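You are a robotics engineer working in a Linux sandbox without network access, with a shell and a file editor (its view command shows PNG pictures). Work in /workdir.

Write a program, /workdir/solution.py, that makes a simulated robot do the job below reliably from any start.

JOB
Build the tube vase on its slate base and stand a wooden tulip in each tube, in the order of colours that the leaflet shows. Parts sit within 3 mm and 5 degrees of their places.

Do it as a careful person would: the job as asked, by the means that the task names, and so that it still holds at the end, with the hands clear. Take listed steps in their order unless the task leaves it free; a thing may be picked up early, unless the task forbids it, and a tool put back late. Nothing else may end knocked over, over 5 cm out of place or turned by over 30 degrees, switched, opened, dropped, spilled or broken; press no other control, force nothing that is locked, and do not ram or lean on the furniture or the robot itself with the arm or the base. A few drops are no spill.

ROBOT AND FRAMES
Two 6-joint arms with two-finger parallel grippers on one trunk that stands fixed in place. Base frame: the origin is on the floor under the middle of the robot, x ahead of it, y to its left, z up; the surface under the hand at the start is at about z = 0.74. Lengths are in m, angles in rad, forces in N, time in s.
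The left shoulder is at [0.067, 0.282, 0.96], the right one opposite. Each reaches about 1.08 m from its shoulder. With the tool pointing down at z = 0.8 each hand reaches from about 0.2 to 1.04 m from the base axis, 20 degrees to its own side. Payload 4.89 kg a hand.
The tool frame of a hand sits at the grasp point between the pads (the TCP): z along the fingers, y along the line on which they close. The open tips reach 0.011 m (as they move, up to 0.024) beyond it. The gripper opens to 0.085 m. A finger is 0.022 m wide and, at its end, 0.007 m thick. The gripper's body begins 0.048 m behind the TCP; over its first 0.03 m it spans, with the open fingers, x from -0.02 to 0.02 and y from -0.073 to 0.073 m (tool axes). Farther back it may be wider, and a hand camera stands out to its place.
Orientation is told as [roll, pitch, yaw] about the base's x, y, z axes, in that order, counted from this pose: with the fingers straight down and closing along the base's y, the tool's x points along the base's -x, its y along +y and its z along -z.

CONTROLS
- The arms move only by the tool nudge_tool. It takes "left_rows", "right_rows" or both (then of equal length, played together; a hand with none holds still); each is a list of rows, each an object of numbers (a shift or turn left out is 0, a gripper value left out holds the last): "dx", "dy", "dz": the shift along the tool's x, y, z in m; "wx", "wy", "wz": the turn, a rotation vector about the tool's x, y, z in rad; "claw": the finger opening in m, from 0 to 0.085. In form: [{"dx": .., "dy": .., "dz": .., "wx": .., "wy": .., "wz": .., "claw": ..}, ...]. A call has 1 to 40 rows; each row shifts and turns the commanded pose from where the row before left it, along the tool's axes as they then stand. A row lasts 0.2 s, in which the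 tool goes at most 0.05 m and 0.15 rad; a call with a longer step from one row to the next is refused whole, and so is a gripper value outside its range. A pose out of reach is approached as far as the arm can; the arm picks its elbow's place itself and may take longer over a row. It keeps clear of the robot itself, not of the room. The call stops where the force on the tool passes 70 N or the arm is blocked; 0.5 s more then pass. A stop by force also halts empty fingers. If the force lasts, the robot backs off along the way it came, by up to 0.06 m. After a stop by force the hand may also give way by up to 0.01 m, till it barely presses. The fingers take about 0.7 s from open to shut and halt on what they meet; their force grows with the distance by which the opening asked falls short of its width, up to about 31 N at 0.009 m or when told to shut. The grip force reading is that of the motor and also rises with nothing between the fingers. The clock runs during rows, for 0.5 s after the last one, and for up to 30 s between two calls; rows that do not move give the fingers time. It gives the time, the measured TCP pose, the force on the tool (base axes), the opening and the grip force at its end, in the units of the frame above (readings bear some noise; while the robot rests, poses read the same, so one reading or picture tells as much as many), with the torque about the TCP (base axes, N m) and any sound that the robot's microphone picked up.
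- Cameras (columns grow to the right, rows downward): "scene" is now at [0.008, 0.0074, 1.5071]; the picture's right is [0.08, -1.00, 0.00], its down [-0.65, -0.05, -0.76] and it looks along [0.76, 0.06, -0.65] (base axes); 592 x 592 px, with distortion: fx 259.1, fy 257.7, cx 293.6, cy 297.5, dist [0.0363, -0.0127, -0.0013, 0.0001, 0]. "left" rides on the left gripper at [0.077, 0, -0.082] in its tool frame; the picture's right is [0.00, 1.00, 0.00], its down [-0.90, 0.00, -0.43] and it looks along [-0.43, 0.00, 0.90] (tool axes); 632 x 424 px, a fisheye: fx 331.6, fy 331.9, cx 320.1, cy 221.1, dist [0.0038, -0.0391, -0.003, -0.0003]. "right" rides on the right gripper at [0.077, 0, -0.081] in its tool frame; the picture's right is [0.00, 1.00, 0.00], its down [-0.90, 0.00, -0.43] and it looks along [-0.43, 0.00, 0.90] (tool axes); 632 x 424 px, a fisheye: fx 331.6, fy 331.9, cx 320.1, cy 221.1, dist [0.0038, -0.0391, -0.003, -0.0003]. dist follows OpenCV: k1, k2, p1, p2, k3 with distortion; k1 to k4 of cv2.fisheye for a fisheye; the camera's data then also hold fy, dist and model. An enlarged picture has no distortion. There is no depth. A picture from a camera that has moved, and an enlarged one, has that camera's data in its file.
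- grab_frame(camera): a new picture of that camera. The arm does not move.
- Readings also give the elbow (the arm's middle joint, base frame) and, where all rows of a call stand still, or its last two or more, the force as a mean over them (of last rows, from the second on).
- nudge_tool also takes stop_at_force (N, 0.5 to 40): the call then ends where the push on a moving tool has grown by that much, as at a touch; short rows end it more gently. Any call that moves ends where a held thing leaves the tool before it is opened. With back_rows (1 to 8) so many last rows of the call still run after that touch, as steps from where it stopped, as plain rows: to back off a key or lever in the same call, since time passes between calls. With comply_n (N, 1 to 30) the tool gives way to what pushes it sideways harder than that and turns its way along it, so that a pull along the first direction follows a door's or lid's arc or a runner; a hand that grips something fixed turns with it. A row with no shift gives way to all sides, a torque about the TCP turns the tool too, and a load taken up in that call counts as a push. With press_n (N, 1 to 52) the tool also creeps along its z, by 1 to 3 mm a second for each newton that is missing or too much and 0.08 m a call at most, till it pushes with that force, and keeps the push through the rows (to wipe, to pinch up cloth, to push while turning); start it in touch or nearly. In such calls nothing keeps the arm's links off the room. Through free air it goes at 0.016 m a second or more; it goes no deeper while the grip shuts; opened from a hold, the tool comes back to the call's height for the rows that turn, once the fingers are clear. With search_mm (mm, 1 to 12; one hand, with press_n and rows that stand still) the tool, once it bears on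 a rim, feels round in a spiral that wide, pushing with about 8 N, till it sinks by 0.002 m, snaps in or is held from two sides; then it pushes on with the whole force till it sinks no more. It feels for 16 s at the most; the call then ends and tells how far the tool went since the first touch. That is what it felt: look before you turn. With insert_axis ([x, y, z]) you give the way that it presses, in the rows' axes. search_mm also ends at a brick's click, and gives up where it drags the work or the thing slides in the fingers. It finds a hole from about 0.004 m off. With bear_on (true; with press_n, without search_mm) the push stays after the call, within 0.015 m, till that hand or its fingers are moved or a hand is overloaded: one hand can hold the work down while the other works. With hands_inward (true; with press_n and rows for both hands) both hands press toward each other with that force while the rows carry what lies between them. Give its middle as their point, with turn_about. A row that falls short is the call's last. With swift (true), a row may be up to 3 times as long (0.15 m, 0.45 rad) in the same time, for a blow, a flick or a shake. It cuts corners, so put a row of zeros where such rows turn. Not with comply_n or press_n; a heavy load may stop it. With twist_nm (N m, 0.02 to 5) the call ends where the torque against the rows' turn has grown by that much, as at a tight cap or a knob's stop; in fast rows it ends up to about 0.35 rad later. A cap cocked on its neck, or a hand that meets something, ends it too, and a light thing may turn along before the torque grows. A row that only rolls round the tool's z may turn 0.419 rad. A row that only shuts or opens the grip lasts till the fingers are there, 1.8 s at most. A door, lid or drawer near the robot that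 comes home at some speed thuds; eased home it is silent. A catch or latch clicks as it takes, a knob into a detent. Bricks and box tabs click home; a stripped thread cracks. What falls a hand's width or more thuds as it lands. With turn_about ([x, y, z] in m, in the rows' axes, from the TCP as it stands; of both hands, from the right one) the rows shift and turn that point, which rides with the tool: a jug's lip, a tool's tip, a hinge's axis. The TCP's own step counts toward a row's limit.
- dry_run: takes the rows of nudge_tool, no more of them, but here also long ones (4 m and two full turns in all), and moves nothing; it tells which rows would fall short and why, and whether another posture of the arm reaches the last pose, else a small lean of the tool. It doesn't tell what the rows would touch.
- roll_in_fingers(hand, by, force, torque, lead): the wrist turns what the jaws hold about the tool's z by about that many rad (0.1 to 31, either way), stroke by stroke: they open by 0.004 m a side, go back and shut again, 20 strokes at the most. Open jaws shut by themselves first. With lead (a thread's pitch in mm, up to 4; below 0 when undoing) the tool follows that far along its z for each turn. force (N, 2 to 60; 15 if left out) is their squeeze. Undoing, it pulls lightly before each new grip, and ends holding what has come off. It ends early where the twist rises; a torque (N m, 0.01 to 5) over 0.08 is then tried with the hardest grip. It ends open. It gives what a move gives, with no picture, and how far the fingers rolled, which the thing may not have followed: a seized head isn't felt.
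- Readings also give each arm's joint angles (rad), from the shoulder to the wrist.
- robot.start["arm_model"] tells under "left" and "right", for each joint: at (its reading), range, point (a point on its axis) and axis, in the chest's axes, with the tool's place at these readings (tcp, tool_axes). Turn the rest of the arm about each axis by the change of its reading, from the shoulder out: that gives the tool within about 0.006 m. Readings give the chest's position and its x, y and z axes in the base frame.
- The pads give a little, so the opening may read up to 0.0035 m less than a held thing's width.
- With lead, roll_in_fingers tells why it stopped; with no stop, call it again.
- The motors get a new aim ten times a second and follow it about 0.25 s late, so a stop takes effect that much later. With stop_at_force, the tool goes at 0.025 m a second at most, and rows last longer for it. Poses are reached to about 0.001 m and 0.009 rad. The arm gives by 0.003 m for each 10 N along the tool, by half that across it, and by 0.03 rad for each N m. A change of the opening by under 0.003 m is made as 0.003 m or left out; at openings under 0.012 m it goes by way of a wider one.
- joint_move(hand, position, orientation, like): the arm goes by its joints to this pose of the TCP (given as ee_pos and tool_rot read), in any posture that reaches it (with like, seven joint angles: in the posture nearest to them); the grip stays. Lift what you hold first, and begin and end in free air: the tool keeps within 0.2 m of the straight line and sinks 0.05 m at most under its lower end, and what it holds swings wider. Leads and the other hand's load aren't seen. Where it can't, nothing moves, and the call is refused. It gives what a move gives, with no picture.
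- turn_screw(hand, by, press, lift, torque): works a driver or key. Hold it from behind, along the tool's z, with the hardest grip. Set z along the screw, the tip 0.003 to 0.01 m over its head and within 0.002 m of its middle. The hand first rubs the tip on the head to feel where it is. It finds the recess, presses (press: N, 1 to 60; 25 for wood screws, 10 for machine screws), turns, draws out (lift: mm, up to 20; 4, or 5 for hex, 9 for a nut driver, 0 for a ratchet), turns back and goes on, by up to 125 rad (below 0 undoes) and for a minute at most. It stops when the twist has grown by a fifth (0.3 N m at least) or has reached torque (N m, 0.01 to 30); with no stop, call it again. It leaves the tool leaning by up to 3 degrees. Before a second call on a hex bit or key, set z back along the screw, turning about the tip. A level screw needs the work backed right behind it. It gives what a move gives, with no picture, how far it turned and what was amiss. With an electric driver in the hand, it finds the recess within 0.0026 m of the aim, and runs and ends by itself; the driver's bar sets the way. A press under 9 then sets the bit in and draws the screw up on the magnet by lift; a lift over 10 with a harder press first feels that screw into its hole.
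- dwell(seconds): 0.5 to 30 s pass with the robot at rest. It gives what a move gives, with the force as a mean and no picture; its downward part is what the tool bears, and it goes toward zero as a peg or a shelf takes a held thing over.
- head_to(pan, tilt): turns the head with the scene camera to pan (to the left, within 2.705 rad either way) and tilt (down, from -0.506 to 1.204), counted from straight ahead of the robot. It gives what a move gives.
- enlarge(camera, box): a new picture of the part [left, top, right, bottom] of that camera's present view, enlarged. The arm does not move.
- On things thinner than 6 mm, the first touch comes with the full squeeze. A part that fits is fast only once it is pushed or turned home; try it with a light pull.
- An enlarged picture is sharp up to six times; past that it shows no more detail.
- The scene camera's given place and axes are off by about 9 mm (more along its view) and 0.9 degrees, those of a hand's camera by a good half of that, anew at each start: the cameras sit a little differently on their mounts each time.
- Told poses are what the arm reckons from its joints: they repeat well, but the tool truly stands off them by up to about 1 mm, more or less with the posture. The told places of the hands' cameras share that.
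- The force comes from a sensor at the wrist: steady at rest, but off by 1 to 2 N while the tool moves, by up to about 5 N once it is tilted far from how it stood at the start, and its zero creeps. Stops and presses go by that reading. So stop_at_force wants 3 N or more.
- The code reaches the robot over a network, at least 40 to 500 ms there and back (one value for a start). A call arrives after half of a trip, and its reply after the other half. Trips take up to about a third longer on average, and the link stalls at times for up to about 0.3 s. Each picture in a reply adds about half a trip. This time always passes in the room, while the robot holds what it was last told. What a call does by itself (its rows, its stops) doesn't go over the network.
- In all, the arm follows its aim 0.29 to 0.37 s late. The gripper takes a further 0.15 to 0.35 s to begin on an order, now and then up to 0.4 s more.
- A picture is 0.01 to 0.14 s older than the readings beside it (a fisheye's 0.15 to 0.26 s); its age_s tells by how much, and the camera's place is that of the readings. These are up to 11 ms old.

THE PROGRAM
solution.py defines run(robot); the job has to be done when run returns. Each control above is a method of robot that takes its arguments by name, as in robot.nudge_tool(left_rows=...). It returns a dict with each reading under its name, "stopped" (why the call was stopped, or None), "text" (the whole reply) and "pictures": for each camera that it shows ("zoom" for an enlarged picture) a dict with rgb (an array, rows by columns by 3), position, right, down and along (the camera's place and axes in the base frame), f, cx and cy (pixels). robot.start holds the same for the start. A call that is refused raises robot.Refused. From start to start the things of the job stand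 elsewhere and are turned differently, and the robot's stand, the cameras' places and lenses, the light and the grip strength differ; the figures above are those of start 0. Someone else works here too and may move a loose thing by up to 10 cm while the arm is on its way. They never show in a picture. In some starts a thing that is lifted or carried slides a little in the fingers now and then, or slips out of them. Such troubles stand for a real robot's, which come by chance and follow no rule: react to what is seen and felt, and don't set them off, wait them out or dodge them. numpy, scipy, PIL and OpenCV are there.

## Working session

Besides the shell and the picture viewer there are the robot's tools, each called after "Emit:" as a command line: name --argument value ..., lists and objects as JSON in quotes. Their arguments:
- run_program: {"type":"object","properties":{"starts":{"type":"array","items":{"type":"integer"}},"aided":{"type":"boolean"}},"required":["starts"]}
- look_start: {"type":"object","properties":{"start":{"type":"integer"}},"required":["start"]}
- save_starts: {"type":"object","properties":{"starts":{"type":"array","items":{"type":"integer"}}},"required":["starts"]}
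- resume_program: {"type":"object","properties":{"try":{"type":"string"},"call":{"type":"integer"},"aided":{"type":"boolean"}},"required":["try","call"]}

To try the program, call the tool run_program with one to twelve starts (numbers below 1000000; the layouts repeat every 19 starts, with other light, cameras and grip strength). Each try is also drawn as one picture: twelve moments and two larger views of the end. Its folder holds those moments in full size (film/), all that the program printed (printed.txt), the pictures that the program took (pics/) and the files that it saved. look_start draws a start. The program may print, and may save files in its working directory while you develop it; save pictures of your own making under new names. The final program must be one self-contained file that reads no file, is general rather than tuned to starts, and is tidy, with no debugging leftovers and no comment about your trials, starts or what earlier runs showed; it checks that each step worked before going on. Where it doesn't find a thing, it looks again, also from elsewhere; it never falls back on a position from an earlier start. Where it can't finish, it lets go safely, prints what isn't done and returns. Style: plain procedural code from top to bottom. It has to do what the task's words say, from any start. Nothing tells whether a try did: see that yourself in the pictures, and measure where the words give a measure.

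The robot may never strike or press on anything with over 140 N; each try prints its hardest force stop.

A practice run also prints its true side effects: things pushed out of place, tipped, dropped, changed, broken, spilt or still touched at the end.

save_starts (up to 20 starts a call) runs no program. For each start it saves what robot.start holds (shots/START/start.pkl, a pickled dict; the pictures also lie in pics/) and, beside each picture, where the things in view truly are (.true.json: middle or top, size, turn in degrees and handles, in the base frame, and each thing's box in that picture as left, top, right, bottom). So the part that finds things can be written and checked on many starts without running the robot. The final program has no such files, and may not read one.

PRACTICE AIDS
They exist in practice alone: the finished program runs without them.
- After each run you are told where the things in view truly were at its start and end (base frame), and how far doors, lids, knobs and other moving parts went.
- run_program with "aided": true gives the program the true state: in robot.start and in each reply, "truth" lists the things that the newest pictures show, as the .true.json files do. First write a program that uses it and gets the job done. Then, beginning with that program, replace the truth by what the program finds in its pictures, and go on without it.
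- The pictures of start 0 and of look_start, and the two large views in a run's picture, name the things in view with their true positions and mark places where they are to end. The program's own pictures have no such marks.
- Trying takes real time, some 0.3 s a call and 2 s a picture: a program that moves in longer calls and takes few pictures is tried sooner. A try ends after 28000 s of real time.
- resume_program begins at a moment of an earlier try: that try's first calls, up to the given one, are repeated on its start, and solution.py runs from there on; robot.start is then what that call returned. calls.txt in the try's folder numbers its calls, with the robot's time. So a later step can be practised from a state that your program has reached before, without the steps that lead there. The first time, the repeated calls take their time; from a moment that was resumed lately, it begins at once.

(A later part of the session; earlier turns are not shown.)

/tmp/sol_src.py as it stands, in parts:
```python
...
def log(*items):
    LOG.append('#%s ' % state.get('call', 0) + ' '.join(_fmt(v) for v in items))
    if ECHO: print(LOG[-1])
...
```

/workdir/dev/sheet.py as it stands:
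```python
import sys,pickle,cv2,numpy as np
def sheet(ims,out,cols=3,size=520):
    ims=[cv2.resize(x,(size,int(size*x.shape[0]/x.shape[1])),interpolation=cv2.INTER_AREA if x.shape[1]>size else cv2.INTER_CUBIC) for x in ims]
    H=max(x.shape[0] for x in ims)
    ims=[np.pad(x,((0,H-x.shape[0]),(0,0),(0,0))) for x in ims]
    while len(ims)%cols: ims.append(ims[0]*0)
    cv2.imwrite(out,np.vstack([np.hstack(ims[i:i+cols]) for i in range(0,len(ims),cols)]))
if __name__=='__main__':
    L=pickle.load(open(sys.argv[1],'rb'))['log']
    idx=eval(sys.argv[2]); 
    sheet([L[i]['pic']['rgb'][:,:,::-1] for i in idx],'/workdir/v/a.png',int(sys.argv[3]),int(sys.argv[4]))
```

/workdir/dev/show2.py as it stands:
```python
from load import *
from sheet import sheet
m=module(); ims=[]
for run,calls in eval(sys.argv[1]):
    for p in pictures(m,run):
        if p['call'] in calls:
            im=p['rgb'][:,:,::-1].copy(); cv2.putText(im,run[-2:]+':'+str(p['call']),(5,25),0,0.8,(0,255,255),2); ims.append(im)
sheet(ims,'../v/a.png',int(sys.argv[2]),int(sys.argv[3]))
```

Emit:
run_program --starts '[0,21]' --aided true

```text
start 0: the program ran to its end; ended at 215 s after 132 calls; force stops 0; side effects: none; picture: runs/010_start0/film.png
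truly, at the start (base frame, m): slate base middle [0.812, -0.001, 0.752], turned -85.0 degrees; oak upright middle [0.733, -0.255, 0.822], turned -90.0 degrees; oak upright middle [0.733, -0.335, 0.822], turned -90.0 degrees; wide rail middle [0.582, -0.011, 0.746], turned -79.0 degrees; narrow rail middle [0.69, -0.01, 0.746], turned -91.0 degrees; glass tube middle [0.928, -0.416, 0.809], turned 147.0 degrees; wooden tulip middle [0.706, 0.317, 0.77], turned -89.0 degrees; glass tube middle [0.567, -0.292, 0.809], turned -15.0 degrees; wooden tulip middle [0.708, 0.217, 0.77], turned -89.0 degrees; glass tube middle [0.964, -0.171, 0.809], turned 4.0 degrees; wooden tulip middle [0.704, 0.417, 0.77], turned -89.0 degrees; glass tube middle [1.011, -0.11, 0.809], turned 21.0 degrees; wooden tulip middle [0.707, 0.267, 0.77], turned -89.0 degrees; glass tube middle [0.909, -0.313, 0.809], turned 136.0 degrees; wooden tulip middle [0.705, 0.367, 0.77], turned -89.0 degrees; tulip rest middle [0.704, 0.318, 0.756], turned -89.0 degrees
truly, at the end (base frame, m): slate base middle [0.812, -0.001, 0.752], turned -85.0 degrees; oak upright middle [0.825, -0.135, 0.814], turned -85.0 degrees; oak upright middle [0.86, 0.139, 0.781], turned -84.0 degrees; wide rail middle [0.579, -0.011, 0.746], turned -78.0 degrees; narrow rail middle [0.69, -0.01, 0.746], turned -91.0 degrees; glass tube middle [0.928, -0.416, 0.809], turned 147.0 degrees; wooden tulip middle [0.706, 0.317, 0.77], turned -89.0 degrees; glass tube middle [0.567, -0.292, 0.809], turned -15.0 degrees; wooden tulip middle [0.708, 0.217, 0.77], turned -89.0 degrees; glass tube middle [0.964, -0.171, 0.809], turned 4.0 degrees; wooden tulip middle [0.704, 0.417, 0.77], turned -89.0 degrees; glass tube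 middle [1.011, -0.11, 0.809], turned 21.0 degrees; wooden tulip middle [0.707, 0.267, 0.77], turned -89.0 degrees; glass tube middle [0.909, -0.313, 0.809], turned 136.0 degrees; wooden tulip middle [0.705, 0.367, 0.77], turned -89.0 degrees; tulip rest middle [0.704, 0.318, 0.756], turned -89.0 degrees
CRASH <run_path>.Trouble: the left hand was stopped: stopped in row 4 (left hand): the held thing left the tool; the commanded pose is now the measured one

start 21: the program ran to its end; ended at 626 s after 331 calls; force stops 0; side effects: vase tulip orange is still touched; picture: runs/010_start21/film.png
truly, at the start (base frame, m): slate base middle [0.773, 0.011, 0.752], turned -92.0 degrees; oak upright middle [0.723, -0.248, 0.822], turned -87.0 degrees; oak upright middle [0.726, -0.328, 0.822], turned -87.0 degrees; wide rail middle [0.567, -0.069, 0.746], turned -80.0 degrees; narrow rail middle [0.668, -0.002, 0.746], turned -89.0 degrees; glass tube middle [0.653, -0.309, 0.809], turned -15.0 degrees; wooden tulip middle [0.723, 0.316, 0.77], turned -89.0 degrees; glass tube middle [0.925, -0.05, 0.809], turned 76.0 degrees; wooden tulip middle [0.725, 0.216, 0.77], turned -89.0 degrees; glass tube middle [0.835, -0.194, 0.809], turned -58.0 degrees; wooden tulip middle [0.722, 0.416, 0.77], turned -89.0 degrees; glass tube middle [0.582, -0.278, 0.809], turned 120.0 degrees; wooden tulip middle [0.724, 0.266, 0.77], turned -89.0 degrees; glass tube middle [0.879, -0.247, 0.809], turned -127.0 degrees; wooden tulip middle [0.723, 0.366, 0.77], turned -89.0 degrees; tulip rest middle [0.721, 0.317, 0.756], turned -89.0 degrees
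truly, at the end (base frame, m): slate base middle [0.773, 0.011, 0.752], turned -92.0 degrees; oak upright middle [0.769, -0.123, 0.814], turned -92.0 degrees; oak upright middle [0.778, 0.145, 0.814], turned -92.0 degrees; wide rail middle [0.773, 0.012, 0.806], turned -92.0 degrees; narrow rail middle [0.774, 0.012, 0.866], turned -92.0 degrees; glass tube middle [0.773, 0.012, 0.827], turned 44.0 degrees; wooden tulip middle [0.724, 0.32, 0.77], turned -89.0 degrees; glass tube middle [0.77, -0.085, 0.827], turned 117.0 degrees; wooden tulip middle [0.725, 0.22, 0.77], turned -89.0 degrees; glass tube middle [0.776, 0.107, 0.827], turned -29.0 degrees; wooden tulip middle [0.721, 0.42, 0.77], turned -89.0 degrees; glass tube middle [0.772, -0.037, 0.827], turned 178.0 degrees; wooden tulip middle [0.724, 0.27, 0.77], turned -89.0 degrees; glass tube middle [0.775, 0.059, 0.827], turned -86.0 degrees; wooden tulip middle [0.723, 0.371, 0.77], turned -88.0 degrees; tulip rest middle [0.721, 0.321, 0.756], turned -89.0 degrees
CRASH <run_path>.Trouble: the fingers are 18 mm apart, and the tulip 5 is 8 mm across
```

```bash
cd /workdir; cat > dev/lg.sh <<'EOF'
# usage: lg.sh RUN [exclude regex]
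sed -n '/colours/,$p' /workdir/runs/$1/log.txt | grep -v -E "${2:-XXXX}|: force$|^  File|^    [a-z~_ ]|^Traceback" | cut -c1-260
EOF
for s in 0 21; do echo == $s; sh dev/lg.sh 010_start$s "spot|side| place " | head -60; done
```

```text
== 0
#61 colours [[152 146 132] [95 9 8] [118 34 5] [156 116 15] [30 8 36]] [1 3 4 0 2] [0.2664 0.3164 0.3666 0.2165 0.417]
#61 plan 0.02555 (second upright right) ([0.0008 -0.4993 0] 0.001642)
#74 gap 0.0121 30.9 [0.6 -1.1 -0.9]
#76 astray 0.01104 0.007705
#78 vase [0.273 0.0326 -0.0722 0.026 0.0244 -0.8397] 0.7654 E(-0.6 1.5 -0.2 tilt 0)
#81 hold second upright [-12.65 0.1395 10.13 0.8935 -139.9 -0.391] 0.4385 E(5.4 5.4 21.3 tilt 7) E(27.0 7.4 18.7 tilt 7)
#86 lowered [0.5089 -2.252] -1.95 [2.9 -6.4 23.5] False
#88 astray 0.01265 0.0235
#89 placed second upright E(-61.3 -5.1 33.3 tilt 122)
#89 plan 0.01031 (first upright right) ([0.0015 -0.5003 0] 0.003119)
#102 gap 0.0121 30.1 [0 -1.5 -0.2]
#106 vase [0.0821 0.2309 -0.0923 -0.0577 0.0144 1.952] 0.6859 E(-0.8 1.7 -0.3 tilt 0)
#109 hold first upright [-0.0044 1.012 0.1923 2.667 1.079 -0.7244] 0.9442 E(-0.2 1.0 0.7 tilt 0) E(-0.2 1.9 0.6 tilt 0)
#114 lowered [0.1415 -0.9384] 0.7205 [-0.3 -1.1 8.7] False
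#117 placed first upright E(-0.9 2.3 0.2 tilt 0)
#117 plan 0.662 (wide rail left) ([0 -0 0] -1.378)
#131 gap 0.0561 30.5 [0.1 0.4 -0.1]
   #132 t=215 stopped in row 4 (left hand): the held thing left the tool; the commanded pose is now the measured one
<run_path>.Trouble: the left hand was stopped: stopped in row 4 (left hand): the held thing left the tool; the commanded pose is now the measured one

== 21
#61 colours [[65 6 5] [78 18 3] [123 87 8] [120 114 100] [118 41 131]] [0 2 4 3 1] [0.3156 0.366 0.2155 0.2655 0.416]
#61 plan 0.04014 (second upright right) ([0.0212 -0.4996 0] 0.0443)
#74 gap 0.0121 43.8 [-0.7 0.6 0.8]
#78 vase [0.8278 -0.2081 -0.0465 0.0001 0.0244 -2.49] 0.8485 E(1.4 0.1 -1.0 tilt 0)
#81 hold second upright [-1.331 0.1148 2.131 -2.625 12.17 -0.6691] 0.9679 E(0.3 0.2 -0.1 tilt 0) E(2.0 0.4 -1.3 tilt 0)
#86 lowered [0.5221 0.4762] 0.05286 [0 -0.3 8.3] False
#89 placed second upright E(2.0 0.1 -0.5 tilt 0)
#89 plan 0.04264 (first upright right) ([0.022 -0.5015 0] 0.04898)
#102 gap 0.0121 44.1 [-0.6 0.5 0.8]
#106 vase [0.4935 -0.0432 0.0071 0.0147 0.0218 3.711] 0.8488 E(1.4 0.1 -1.0 tilt 0)
#109 hold first upright [-0.5593 -0.1632 0.3918 -2.357 4.176 -0.5804] 0.9491 E(0.2 -0.1 0.1 tilt 0) E(0.7 -0.2 0.0 tilt 0)
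#114 lowered [-0.2225 -0.3347] 0.6606 [-1.9 -0.3 12.4] False
#117 placed first upright E(1.3 0.2 -0.5 tilt 0)
#117 plan 0.4901 (wide rail left) ([0 -0 0] -1.404)
#131 gap 0.056 42.8 [0.3 0.1 -0.2]
#134 vase [-0.5879 0.496 -0.0324 0.0145 0.0154 -3.21] 0.7824 E(0.8 0.6 -1.0 tilt 0)
#137 hold wide rail [0.234 0.7865 0.3809 -0.77 0.9883 0.6674] 0.8861 E(0.2 0.5 -0.7 tilt 0) E(1.0 0.7 -1.0 tilt 0)
#143 lowered [0.0733 0.3411] -0.2908 [-1.2 1.2 7] False
#146 placed wide rail E(0.8 0.6 -1.0 tilt 0)
#146 plan 0.6642 (narrow rail left) ([-0.2 -0.0042 0] -1.55)
#159 gap 0.0419 42.8 [0 0.5 -0.9]
#162 vase [-0.3682 -0.1783 0.0184 0.0097 0.0052 -1.682] 0.7432 E(0.4 0.4 -1.0 tilt 0)
#165 hold narrow rail [0.5758 0.7627 0.1023 0.1205 -0.2603 3.55] 0.8876 E(0.2 -0.2 -1.2 tilt 0) E(1.0 0.3 -1.4 tilt 0)
#170 lowered [0.2454 0.0352] -0.2273 [-0.9 1.8 4.9] False
#173 placed narrow rail E(0.4 0.4 -1.0 tilt 0)
#173 plan 0.3112 (tube 4 right) ([0.1812 -0.6761 0] 0.2618)
#185 gap 0.0239 43.6 [0.3 0.3 1.7]
#189 vase [0.2772 -0.2152 -0.0246 0.0005 -0.0617 1.747] 0.7973 E(0.9 0.2 -1.0 tilt 0)
#192 hold tube 4 [10.3 -0.8056 10.15 1.35 -4.463 -1.163] 0.7322 E(1.6 1.4 -1.8 tilt 0) E(1.5 0.1 -16.2 tilt 0)
#198 lowered [0.1574 0.6642] -3.652 [0.8 0.2 0.6] False
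#201 placed tube 4 E(1.1 0.2 -0.0 tilt 0)
#201 plan 0.3166 (tube 5 right) ([0.1812 -0.6761 0] 0.2618)
#214 gap 0.0236 44.1 [0.1 0 1.8]
#218 vase [-0.197 -0.0667 -0.0191 -0.0039 -0.0479 -0.0095] 0.7402 E(0.7 0.2 -1.1 tilt 0)
#221 hold tube 5 [10.26 -0.6328 9.66 0.6555 1.093 -0.5835] 0.8284 E(1.0 1.9 -0.9 tilt 0) E(0.8 0.2 -14.9 tilt 0)
#227 lowered [0.2072 -0.7068] -6.601 [1.2 0.3 -0.1] False
#230 placed tube 5 E(0.3 1.1 -0.1 tilt 0)
#230 plan 0.3358 (tube 2 right) ([-0.1812 -0.6761 0] -0.2618)
#231 astray 0.003141 0.005565
#243 gap 0.0229 44.3 [-0.8 -0.2 2.2]
#247 vase [-0.0766 0.129 -0.0361 -0.0116 -0.0853 1.145] 0.7478 E(0.6 0.3 -1.1 tilt 0)
#250 hold tube 2 [8.197 -0.3257 -8.925 1.441 2.51 -1.274] 0.7868 E(9.3 8.6 -1.1 tilt 0) E(0.7 -0.0 0.4 tilt 0)
#254 lowered [1.315 1.833] 0.5491 [-0.4 -1.8 7.7] False
#257 placed tube 2 E(0.6 -0.7 -0.1 tilt 0)
#257 plan 0.3883 (tube 3 left) ([-0.6062 -0.35 0] -1.047)
#258 astray 0.003447 0.00345
#271 gap 0.0232 43.8 [0.3 0.6 -2.2]
#275 vase [0.4224 0.9348 0.0194 -0.0591 0.0341 0.2361] 0.7286 E(1.0 1.2 -1.1 tilt 0)
#278 hold tube 3 [10.45 -0.4396 9.094 2.343 -3.517 -1.978] 0.799 E(2.2 0.6 -1.4 tilt 0) E(0.4 0.2 -15.1 tilt 0)
#284 lowered [0.807 0.3623] -4.091 [-0.9 0.1 -2] False
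#287 placed tube 3 E(0.5 1.2 -0.1 tilt 0)
#287 plan 0.5211 (tube 1 right) ([0.1294 -0.483 0] 0.2618)
#289 astray 0.003538 0.01023
#301 gap 0.0232 44.2 [0.3 0.4 1.2]
#305 vase [-0.0469 -0.236 0.0508 -0.007 0.0371 0.7135] 0.8083 E(0.9 1.0 -1.0 tilt 0)
#308 hold tube 1 [8.141 -0.4134 13.16 1.363 -0.7998 -0.7677] 0.7679 E(1.0 1.1 -1.2 tilt 0) E(1.1 0.2 -16.6 tilt 0)
#314 lowered [-0.1711 0.4537] -5.592 [1.3 0.4 -0.1] False
#317 placed tube 1 E(0.9 1.0 -0.0 tilt 0)
#317 plan 0.4276 (tulip 5 left) ([-0.0024 0.2202 0] 0.01108)
#331 gap 0.0184 43.6 [-0.3 -0.9 0.5]
```

```bash
cd /workdir/dev; python show2.py "[('010_start0',[79,80,81]),('010_start21',[190,191,192,248,319,323,324,325])]" 4 450; grep -E "spot (tube|tulip)|side" ../runs/010_start21/log.txt | cut -c1-150 | head -36; python - <<'EOF'
import pickle
L=pickle.load(open('/workdir/runs/010_start0/rec.pkl','rb'))
for i in range(73,78):
    n,kw,r=L[i]; print(i,n,r.get('time_s'),r.get('right_ee_pos'),r.get('right_finger_gap'),r.get('right_wrist_force'),len(kw.get('right_rows',[])),[ (t['centre'],t['tilt']) for t in r.get('truth') or [] if 'upright' in t['name']])
EOF
```

```text
#80   side left [0.1868 -0.4604 -0.2159] 0.7677
#81   side scene [-0.5947 -0.3503 -0.7418] 0.98
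#108   side left [0.2472 0.1816 -0.1109] 0.8835
#109   side scene [-0.2493 -0.0836 -0.4693] 0.8676
#136   side right [-0.0045 -0.0752 1.23] 0.9088
#137   side scene [0.0941 -0.4716 -0.3916] 0.7024
#164   side right [0.2217 -0.0864 1.227] 0.8522
#165   side scene [0.3278 -0.318 -0.2575] 0.7234
#176 spot tube 4 [1.032 -0.1935 0.0059 -0.0045 0.0069 0] 0.9194 E(1.3 -0.2 -1.0 tilt 0)
#181 spot tube 4 [1.092 0.4793 0.0082 -0.0022 0.0044 -0] 0.8089 E(2.4 0.3 -1.0 tilt 0)
#191   side left [0.9241 -0.7389 -0.7049] 0.8627
#192   side scene [0.2958 -0.1953 -1.142] 0.8788
#203 spot tube 5 [0.9352 0.3298 -0.0038 -0.0041 -0.004 -0] 0.8688 E(2.1 0.6 -1.0 tilt 0)
#208 spot tube 5 [0.4837 0.2279 0.0166 -0.0091 0.0035 -0] 0.8425 E(2.6 0.8 -1.0 tilt 0)
#220   side left [0.9209 -0.4751 -0.3546] 0.8636
#221   side scene [0.4971 -0.1519 -1.036] 0.8726
#232 spot tube 2 [9.345 -2.857 0.0003 -0.0153 0.0037 0] 0.6513 E(10.3 -2.7 -1.0 tilt 0)
#237 spot tube 2 [1.926 -0.8269 0.0041 -0.0106 0.0036 0] 0.6327 E(12.2 -3.5 -1.0 tilt 0)
#249   side left [1.258 -1.034 -0.7578] 0.88
#250   side scene [-0.2665 -0.4479 -0.1939] 0.8591
#260 spot tube 3 [1.088 -1.071 -0.0105 -0.0029 -0.0012 0] 0.7532 E(1.7 -0.9 -1.0 tilt 0)
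#265 spot tube 3 [0.1702 -0.1213 0.018 -0.0028 0.0095 -0] 0.8015 E(1.9 -1.0 -1.0 tilt 0)
#277   side right [-0.3834 -0.6746 1.291] 0.8152
#278   side scene [-0.8719 -0.9322 0.2497] 0.7344
#290 spot tube 1 [0.7727 -0.0022 0.006 -0.0033 0.0031 0] 0.8664 E(0.8 -0.2 -1.0 tilt 0)
#295 spot tube 1 [0.3418 0.2019 0.0057 -0.003 -0.002 -0] 0.9126 E(1.2 0.0 -1.0 tilt 0)
#307   side left [0.0606 0.5515 0.7254] 0.7439
#308   side scene [-0.532 -0.6584 0.1779] 0.7774
#320 spot tulip 5 [-0.256 -0.0721 0.0006 0 -0.001 2.722] 0.8415 E(-0.1 1.4 -2.5 tilt 90)
#325 spot tulip 5 [-0.5074 0.0366 0.0007 -0.0001 -0.001 -1.309] 0.8818 E(-0.6 1.4 -2.5 tilt 90)
73 nudge_tool 122.8 [0.7271, -0.3325, 0.8772] 0.0299 [0.2, -0.7, -0.5] 9 [([0.733, -0.255, 0.822], 0), ([0.733, -0.335, 0.822], 0)]
74 nudge_tool 124.5 [0.7272, -0.3336, 0.8771] 0.0121 [0.6, -1.1, -0.9] 3 [([0.733, -0.255, 0.822], 0), ([0.733, -0.334, 0.823], 1)]
75 nudge_tool 126.1 [0.7274, -0.3332, 0.9071] 0.0121 [0.6, -0.9, -1.4] 4 [([0.733, -0.255, 0.822], 0), ([0.733, -0.335, 0.83], 1)]
76 nudge_tool 133.2 [0.795, 0.134, 0.9043] 0.0128 [-1.1, -2.0, 16.3] 31 [([0.733, -0.255, 0.822], 0), ([0.795, 0.129, 0.829], 8)]
77 enlarge None None None None 0 [([0.733, -0.255, 0.822], 0), ([0.795, 0.129, 0.829], 8)]
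```

View /workdir/v/a.png

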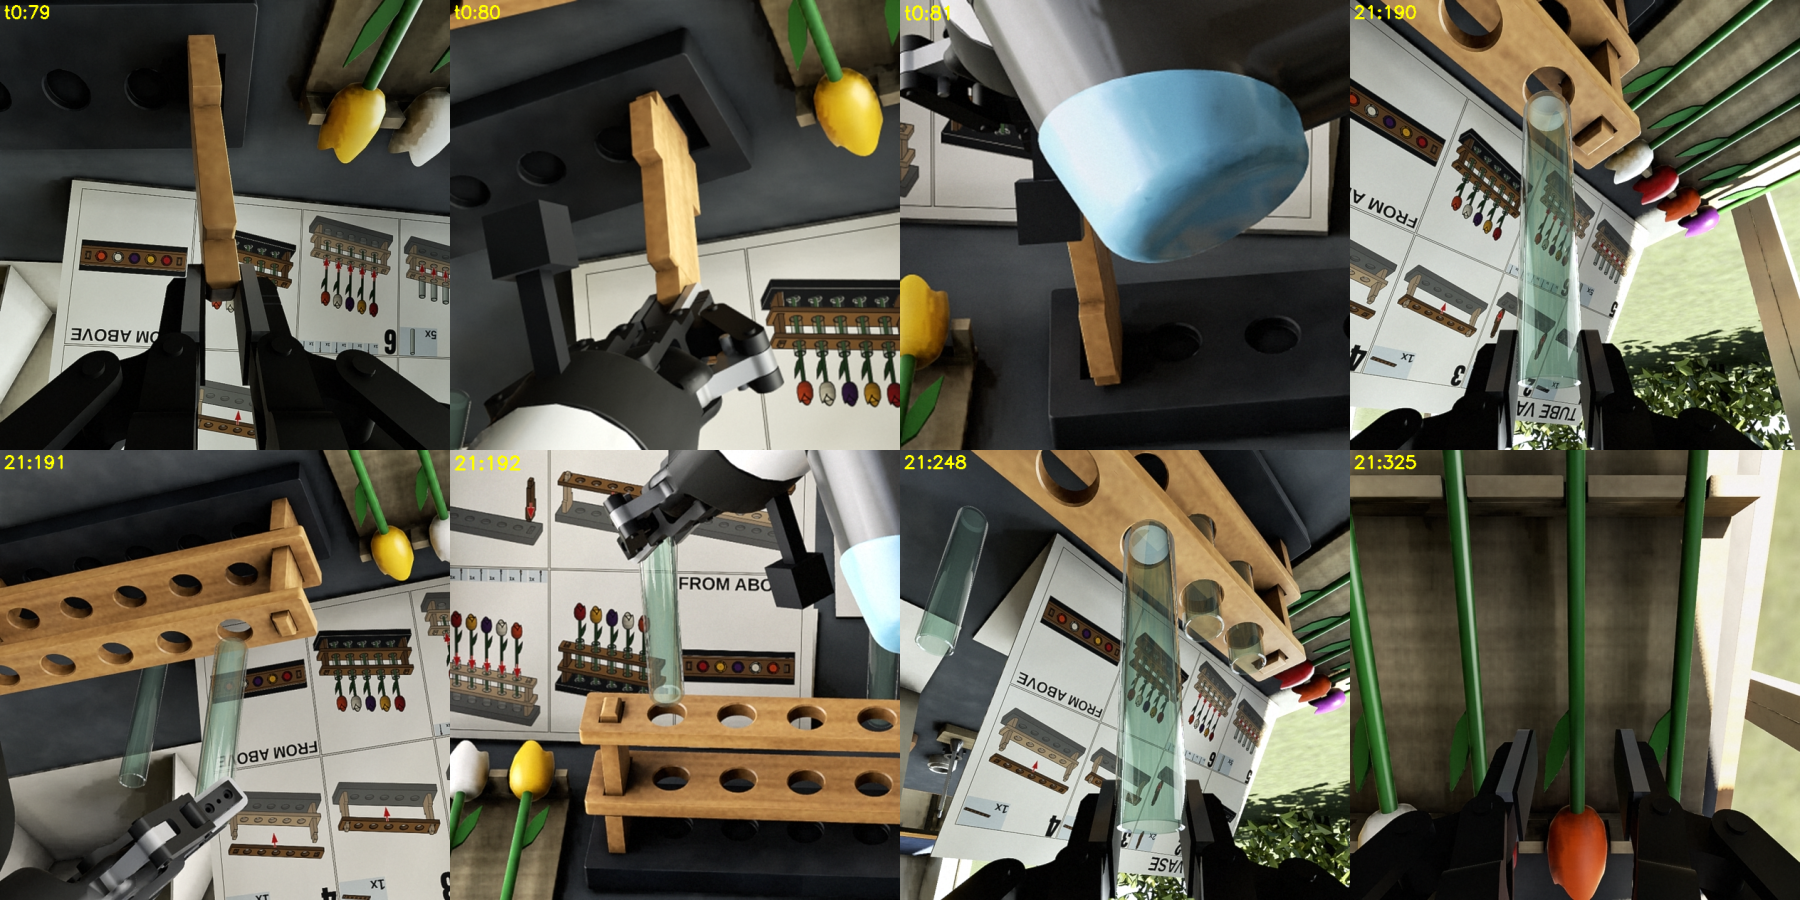

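```bash
cd /workdir && ls && wc -l src/*.py dev/*.py && cat src/10_head.py src/20_shapes.py
```

```text
dev
mont.py
pics
runs
shots
solution.py
src
start0
v
   75 src/10_head.py
  103 src/20_shapes.py
  268 src/30_vision.py
  272 src/40_motion.py
  129 src/50_survey.py
  136 src/55_finders.py
   77 src/58_stock.py
  100 src/60_plan.py
  182 src/70_handle.py
   19 src/80_run.py
   60 dev/base0.py
   21 dev/cal1.py
   51 dev/ef.py
   38 dev/load.py
   24 dev/log.py
   25 dev/m1.py
   17 dev/m2.py
   25 dev/m3.py
   24 dev/m4.py
    5 dev/m5.py
   11 dev/meas1.py
   34 dev/rec.py
   11 dev/sheet.py
    9 dev/show.py
    8 dev/show2.py
   14 dev/t1.py
   14 dev/t10.py
   39 dev/t2.py
    6 dev/t3.py
   11 dev/t4.py
   10 dev/t5.py
   16 dev/t6.py
   28 dev/t7.py
   18 dev/t8.py
   15 dev/t9.py
 1895 total
"""Builds the tube vase on its slate base and stands a tulip in each tube.

Poses are 4 x 4 matrices in the robot's base frame, lengths are in metres. Every part is
found by matching the edges of its shape to enlarged pictures; every move is checked against
the arm's reach and against the parts found so far.
"""
import itertools

import cv2
import numpy as np
from scipy.optimize import least_squares, linear_sum_assignment
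from scipy.spatial.transform import Rotation

HANDS = ("left", "right")
OTHER = {"left": "right", "right": "left"}
SIDE = {"left": 1.0, "right": -1.0}
DOWN = np.diag([-1.0, 1.0, -1.0, 1.0])      # the tool's axes with the fingers straight down

state = {}      # the robot, its last readings, and all that is known of cameras and things


class Trouble(Exception):
    """A step did not work; the text says what was seen or felt."""


# ---------------------------------------------------------------------------------------------
# Frames
# ---------------------------------------------------------------------------------------------

def shift(x=0.0, y=0.0, z=0.0):
    pose = np.eye(4)
    pose[:3, 3] = x, y, z
    return pose


def turn(x=0.0, y=0.0, z=0.0):
    """The turn by the rotation vector (x, y, z)."""
    pose = np.eye(4)
    pose[:3, :3] = cv2.Rodrigues(np.array([x, y, z], float))[0]
    return pose


def step_of(twist):
    return shift(*twist[:3]) @ turn(*twist[3:])


def twist_of(pose):
    return np.r_[pose[:3, 3], Rotation.from_matrix(pose[:3, :3]).as_rotvec()]


def inverse(pose):
    return np.linalg.inv(pose)


def apply(pose, points):
    return np.asarray(points) @ pose[:3, :3].T + pose[:3, 3]


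def unit(vectors):
    return vectors / (np.linalg.norm(vectors, axis=-1, keepdims=True) + 1e-12)


def yaw_of(pose):
    return np.arctan2(pose[1, 0], pose[0, 0])


def apart(first, second):
    return np.linalg.norm(first[:3, 3] - second[:3, 3])


def leaning(heading, lean, spin=0.0):
    """Tool axes that point `lean` off straight down toward `heading`, spun about the fingers."""
    return turn(z=heading) @ turn(y=-lean) @ turn(z=spin - heading) @ DOWN


# ---------------------------------------------------------------------------------------------
# The parts of the kit
#
# "edges" holds points on a part's edges with their directions. "boxes" holds its bulk, each as
# middle, half sizes and the radius by which it is rounded in plan. A round part has a "profile"
# of (radius, z) pairs, because its outline depends on where it is seen from.
# ---------------------------------------------------------------------------------------------

HOLES = 0.048 * np.arange(2, -3, -1)        # along slate and rails, from left to right
SLOT = 0.134                                # from the middle to each slot
SLATE_HEIGHT, RAIL_HEIGHT, BLOCK_HEIGHT = 0.024, 0.012, 0.032
TENON, LOWER_STEP, UPPER_STEP, UPRIGHT_TOP = 0.013, 0.036, 0.096, 0.114
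TUBE_RADIUS, TUBE_LENGTH, SOCKET_DEPTH = 0.012, 0.138, 0.005
STEM_RADIUS, STEM_LENGTH = 0.004, 0.2
LEAFLET_LEAN, STRIP, DOT_PITCH = 0.5, (0.151, 0.064), 0.014


def line(start, end, spacing=0.003, trim=0.002):
    start, end = np.array(start, float), np.array(end, float)
    length = np.linalg.norm(end - start)
    along = np.linspace(trim, length - trim, max(2, int(length / spacing)))
    direction = np.tile((end - start) / length, (len(along), 1))
    return np.hstack([start + along[:, None] * direction, direction])


def ring(x, y, z, radius, count=24):
    cos, sin = np.cos(np.arange(count) * 2 * np.pi / count), np.sin(np.arange(count) * 2 * np.pi / count)
    return np.c_[x + radius * cos, y + radius * sin, np.full(count, z), -sin, cos, np.zeros(count)]


def oblong(x, y, z, width, length, spacing=0.003, trim=0.002):
    corners = [(x + a * width / 2, y + b * length / 2, z) for a, b in ((-1, -1), (1, -1), (1, 1), (-1, 1))]
    return np.vstack([line(corners[i - 1], corners[i], spacing, trim) for i in range(4)])


def plate_shape(width, length, height, marks):
    """A flat part, long along y, with its origin in the middle of its underside."""
    rims = [oblong(0, 0, z, width, length, 0.004, 0.004) for z in (0.0, height)]
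    return {"edges": np.vstack(rims + marks), "height": height,
            "boxes": np.array([[0, 0, height / 2, width / 2, length / 2, height / 2, 0]])}


def pierced_shape(width, length, height, slot_width):
    holes = [ring(0, y, height, 0.013) for y in HOLES]
    slots = [oblong(0, y, height, slot_width + 0.0015, 0.0135) for y in (-SLOT, SLOT)]
    return plate_shape(width, length, height, holes + slots)


def upright_shape():
    """The stepped board, wide along x, with its origin in the middle of its lowest shoulder."""
    edges, boxes = [], []
    for half, low, high, cut in ((0.019, -TENON, 0.0, 0.003), (0.029, 0.0, LOWER_STEP, 0.0),
                                 (0.019, LOWER_STEP, UPPER_STEP, 0.002), (0.010, UPPER_STEP, UPRIGHT_TOP, 0.003)):
        boxes.append([0, 0, (low + high) / 2, half, 0.006, (high - low) / 2, 0])
        bottom, top = (low + cut, high) if low < 0 else (low, high - cut)
        for x, y in itertools.product((-half, half), (-0.006, 0.006)):
            edges.append(line((x, y, bottom), (x, y, top), 0.002, 0.001))
    for inner, outer, z in ((0.0, 0.017, -TENON), (0.02, 0.029, 0.0), (0.02, 0.029, LOWER_STEP),
                            (0.011, 0.018, UPPER_STEP), (0.0, 0.0085, UPRIGHT_TOP)):
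        half = 0.006 if 0 <= z <= LOWER_STEP else 0.005
        for side in (-1, 1):
            edges.append(line((side * outer, -half, z), (side * outer, half, z), 0.0015, 0.001))
            edges += [line((side * inner, y, z), (side * outer, y, z), 0.0015, 0.001) for y in (-half, half)]
    return {"edges": np.vstack(edges), "boxes": np.array(boxes)}


def on_leaflet(right, up):
    """A place on the printed sheet, in the frame of the leaflet's foot."""
    return np.array([up * np.sin(LEAFLET_LEAN), -right, up * np.cos(LEAFLET_LEAN)])


def leaflet_shape():
    """The sheet's rim, the grid of its eight panels, and the strip that shows the vase from above."""
    ends = [((-0.21, up), (0.21, up)) for up in (0.0, 0.297)] + [((right, 0.0), (right, 0.297)) for right in (-0.21, 0.21)]
    ends += [((-0.2, up), (0.2, up)) for up in (0.139, 0.268)] + [((right, 0.008), (right, 0.268)) for right in (-0.1, 0.0, 0.1)]
    edges = [line(on_leaflet(*a), on_leaflet(*b), 0.008) for a, b in ends]
    strip = [on_leaflet(STRIP[0] + a * 0.0455, STRIP[1] + b * 0.013) for a, b in ((-1, -1), (1, -1), (1, 1), (-1, 1))]
    edges += [line(strip[i - 1], strip[i], 0.002) for i in range(4)]
    boxes = [[*on_leaflet(0, up) + (0.03, 0, 0), 0.042, 0.21, 0.019, 0] for up in np.arange(0.02, 0.29, 0.037)]
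    return {"edges": np.vstack(edges), "boxes": np.array(boxes), "clear": True}


BLOCK_HOLES = [(0.041, y) for y in HOLES]
BLOCK_SLOTS = [(-0.032, 0.06), (-0.032, -0.02)]

SHAPES = {
    "slate": pierced_shape(0.09, 0.312, SLATE_HEIGHT, 0.04),
    "wide rail": pierced_shape(0.056, 0.308, RAIL_HEIGHT, 0.038),
    "narrow rail": pierced_shape(0.042, 0.308, RAIL_HEIGHT, 0.02),
    "block": plate_shape(0.136, 0.24, BLOCK_HEIGHT, [ring(x, y, BLOCK_HEIGHT, 0.013) for x, y in BLOCK_HOLES]),
    "upright": upright_shape(),
    "leaflet": leaflet_shape(),
    "tube": {"edges": np.vstack([ring(0, 0, 0.001, TUBE_RADIUS, 40), ring(0, 0, TUBE_LENGTH, TUBE_RADIUS, 40)]),
             "profile": [((TUBE_RADIUS, 0.003), (TUBE_RADIUS, TUBE_LENGTH))], "clear": True,
             "boxes": np.array([[0, 0, TUBE_LENGTH / 2, 0, 0, TUBE_LENGTH / 2, TUBE_RADIUS]])},
    "tulip": {"edges": ring(0, 0, 0.0005, STEM_RADIUS - 0.0005, 16),
              "profile": [((STEM_RADIUS, 0.002), (STEM_RADIUS, 0.145)), ((0.011, 0.205), (0.0155, 0.215)), ((0.016, 0.217), (0.0145, 0.24))],
              "boxes": np.array([[0, 0, 0.1, 0, 0, 0.1, STEM_RADIUS], [0, 0, 0.225, 0, 0, 0.025, 0.016]])},
    "rest": {"boxes": np.array([[0, 0, 0.004, 0.112, 0.127, 0.004, 0], [-0.076, 0, 0.016, 0.005, 0.127, 0.016, 0],
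                                [0.098, 0, 0.011, 0.005, 0.127, 0.011, 0]])},
}
```

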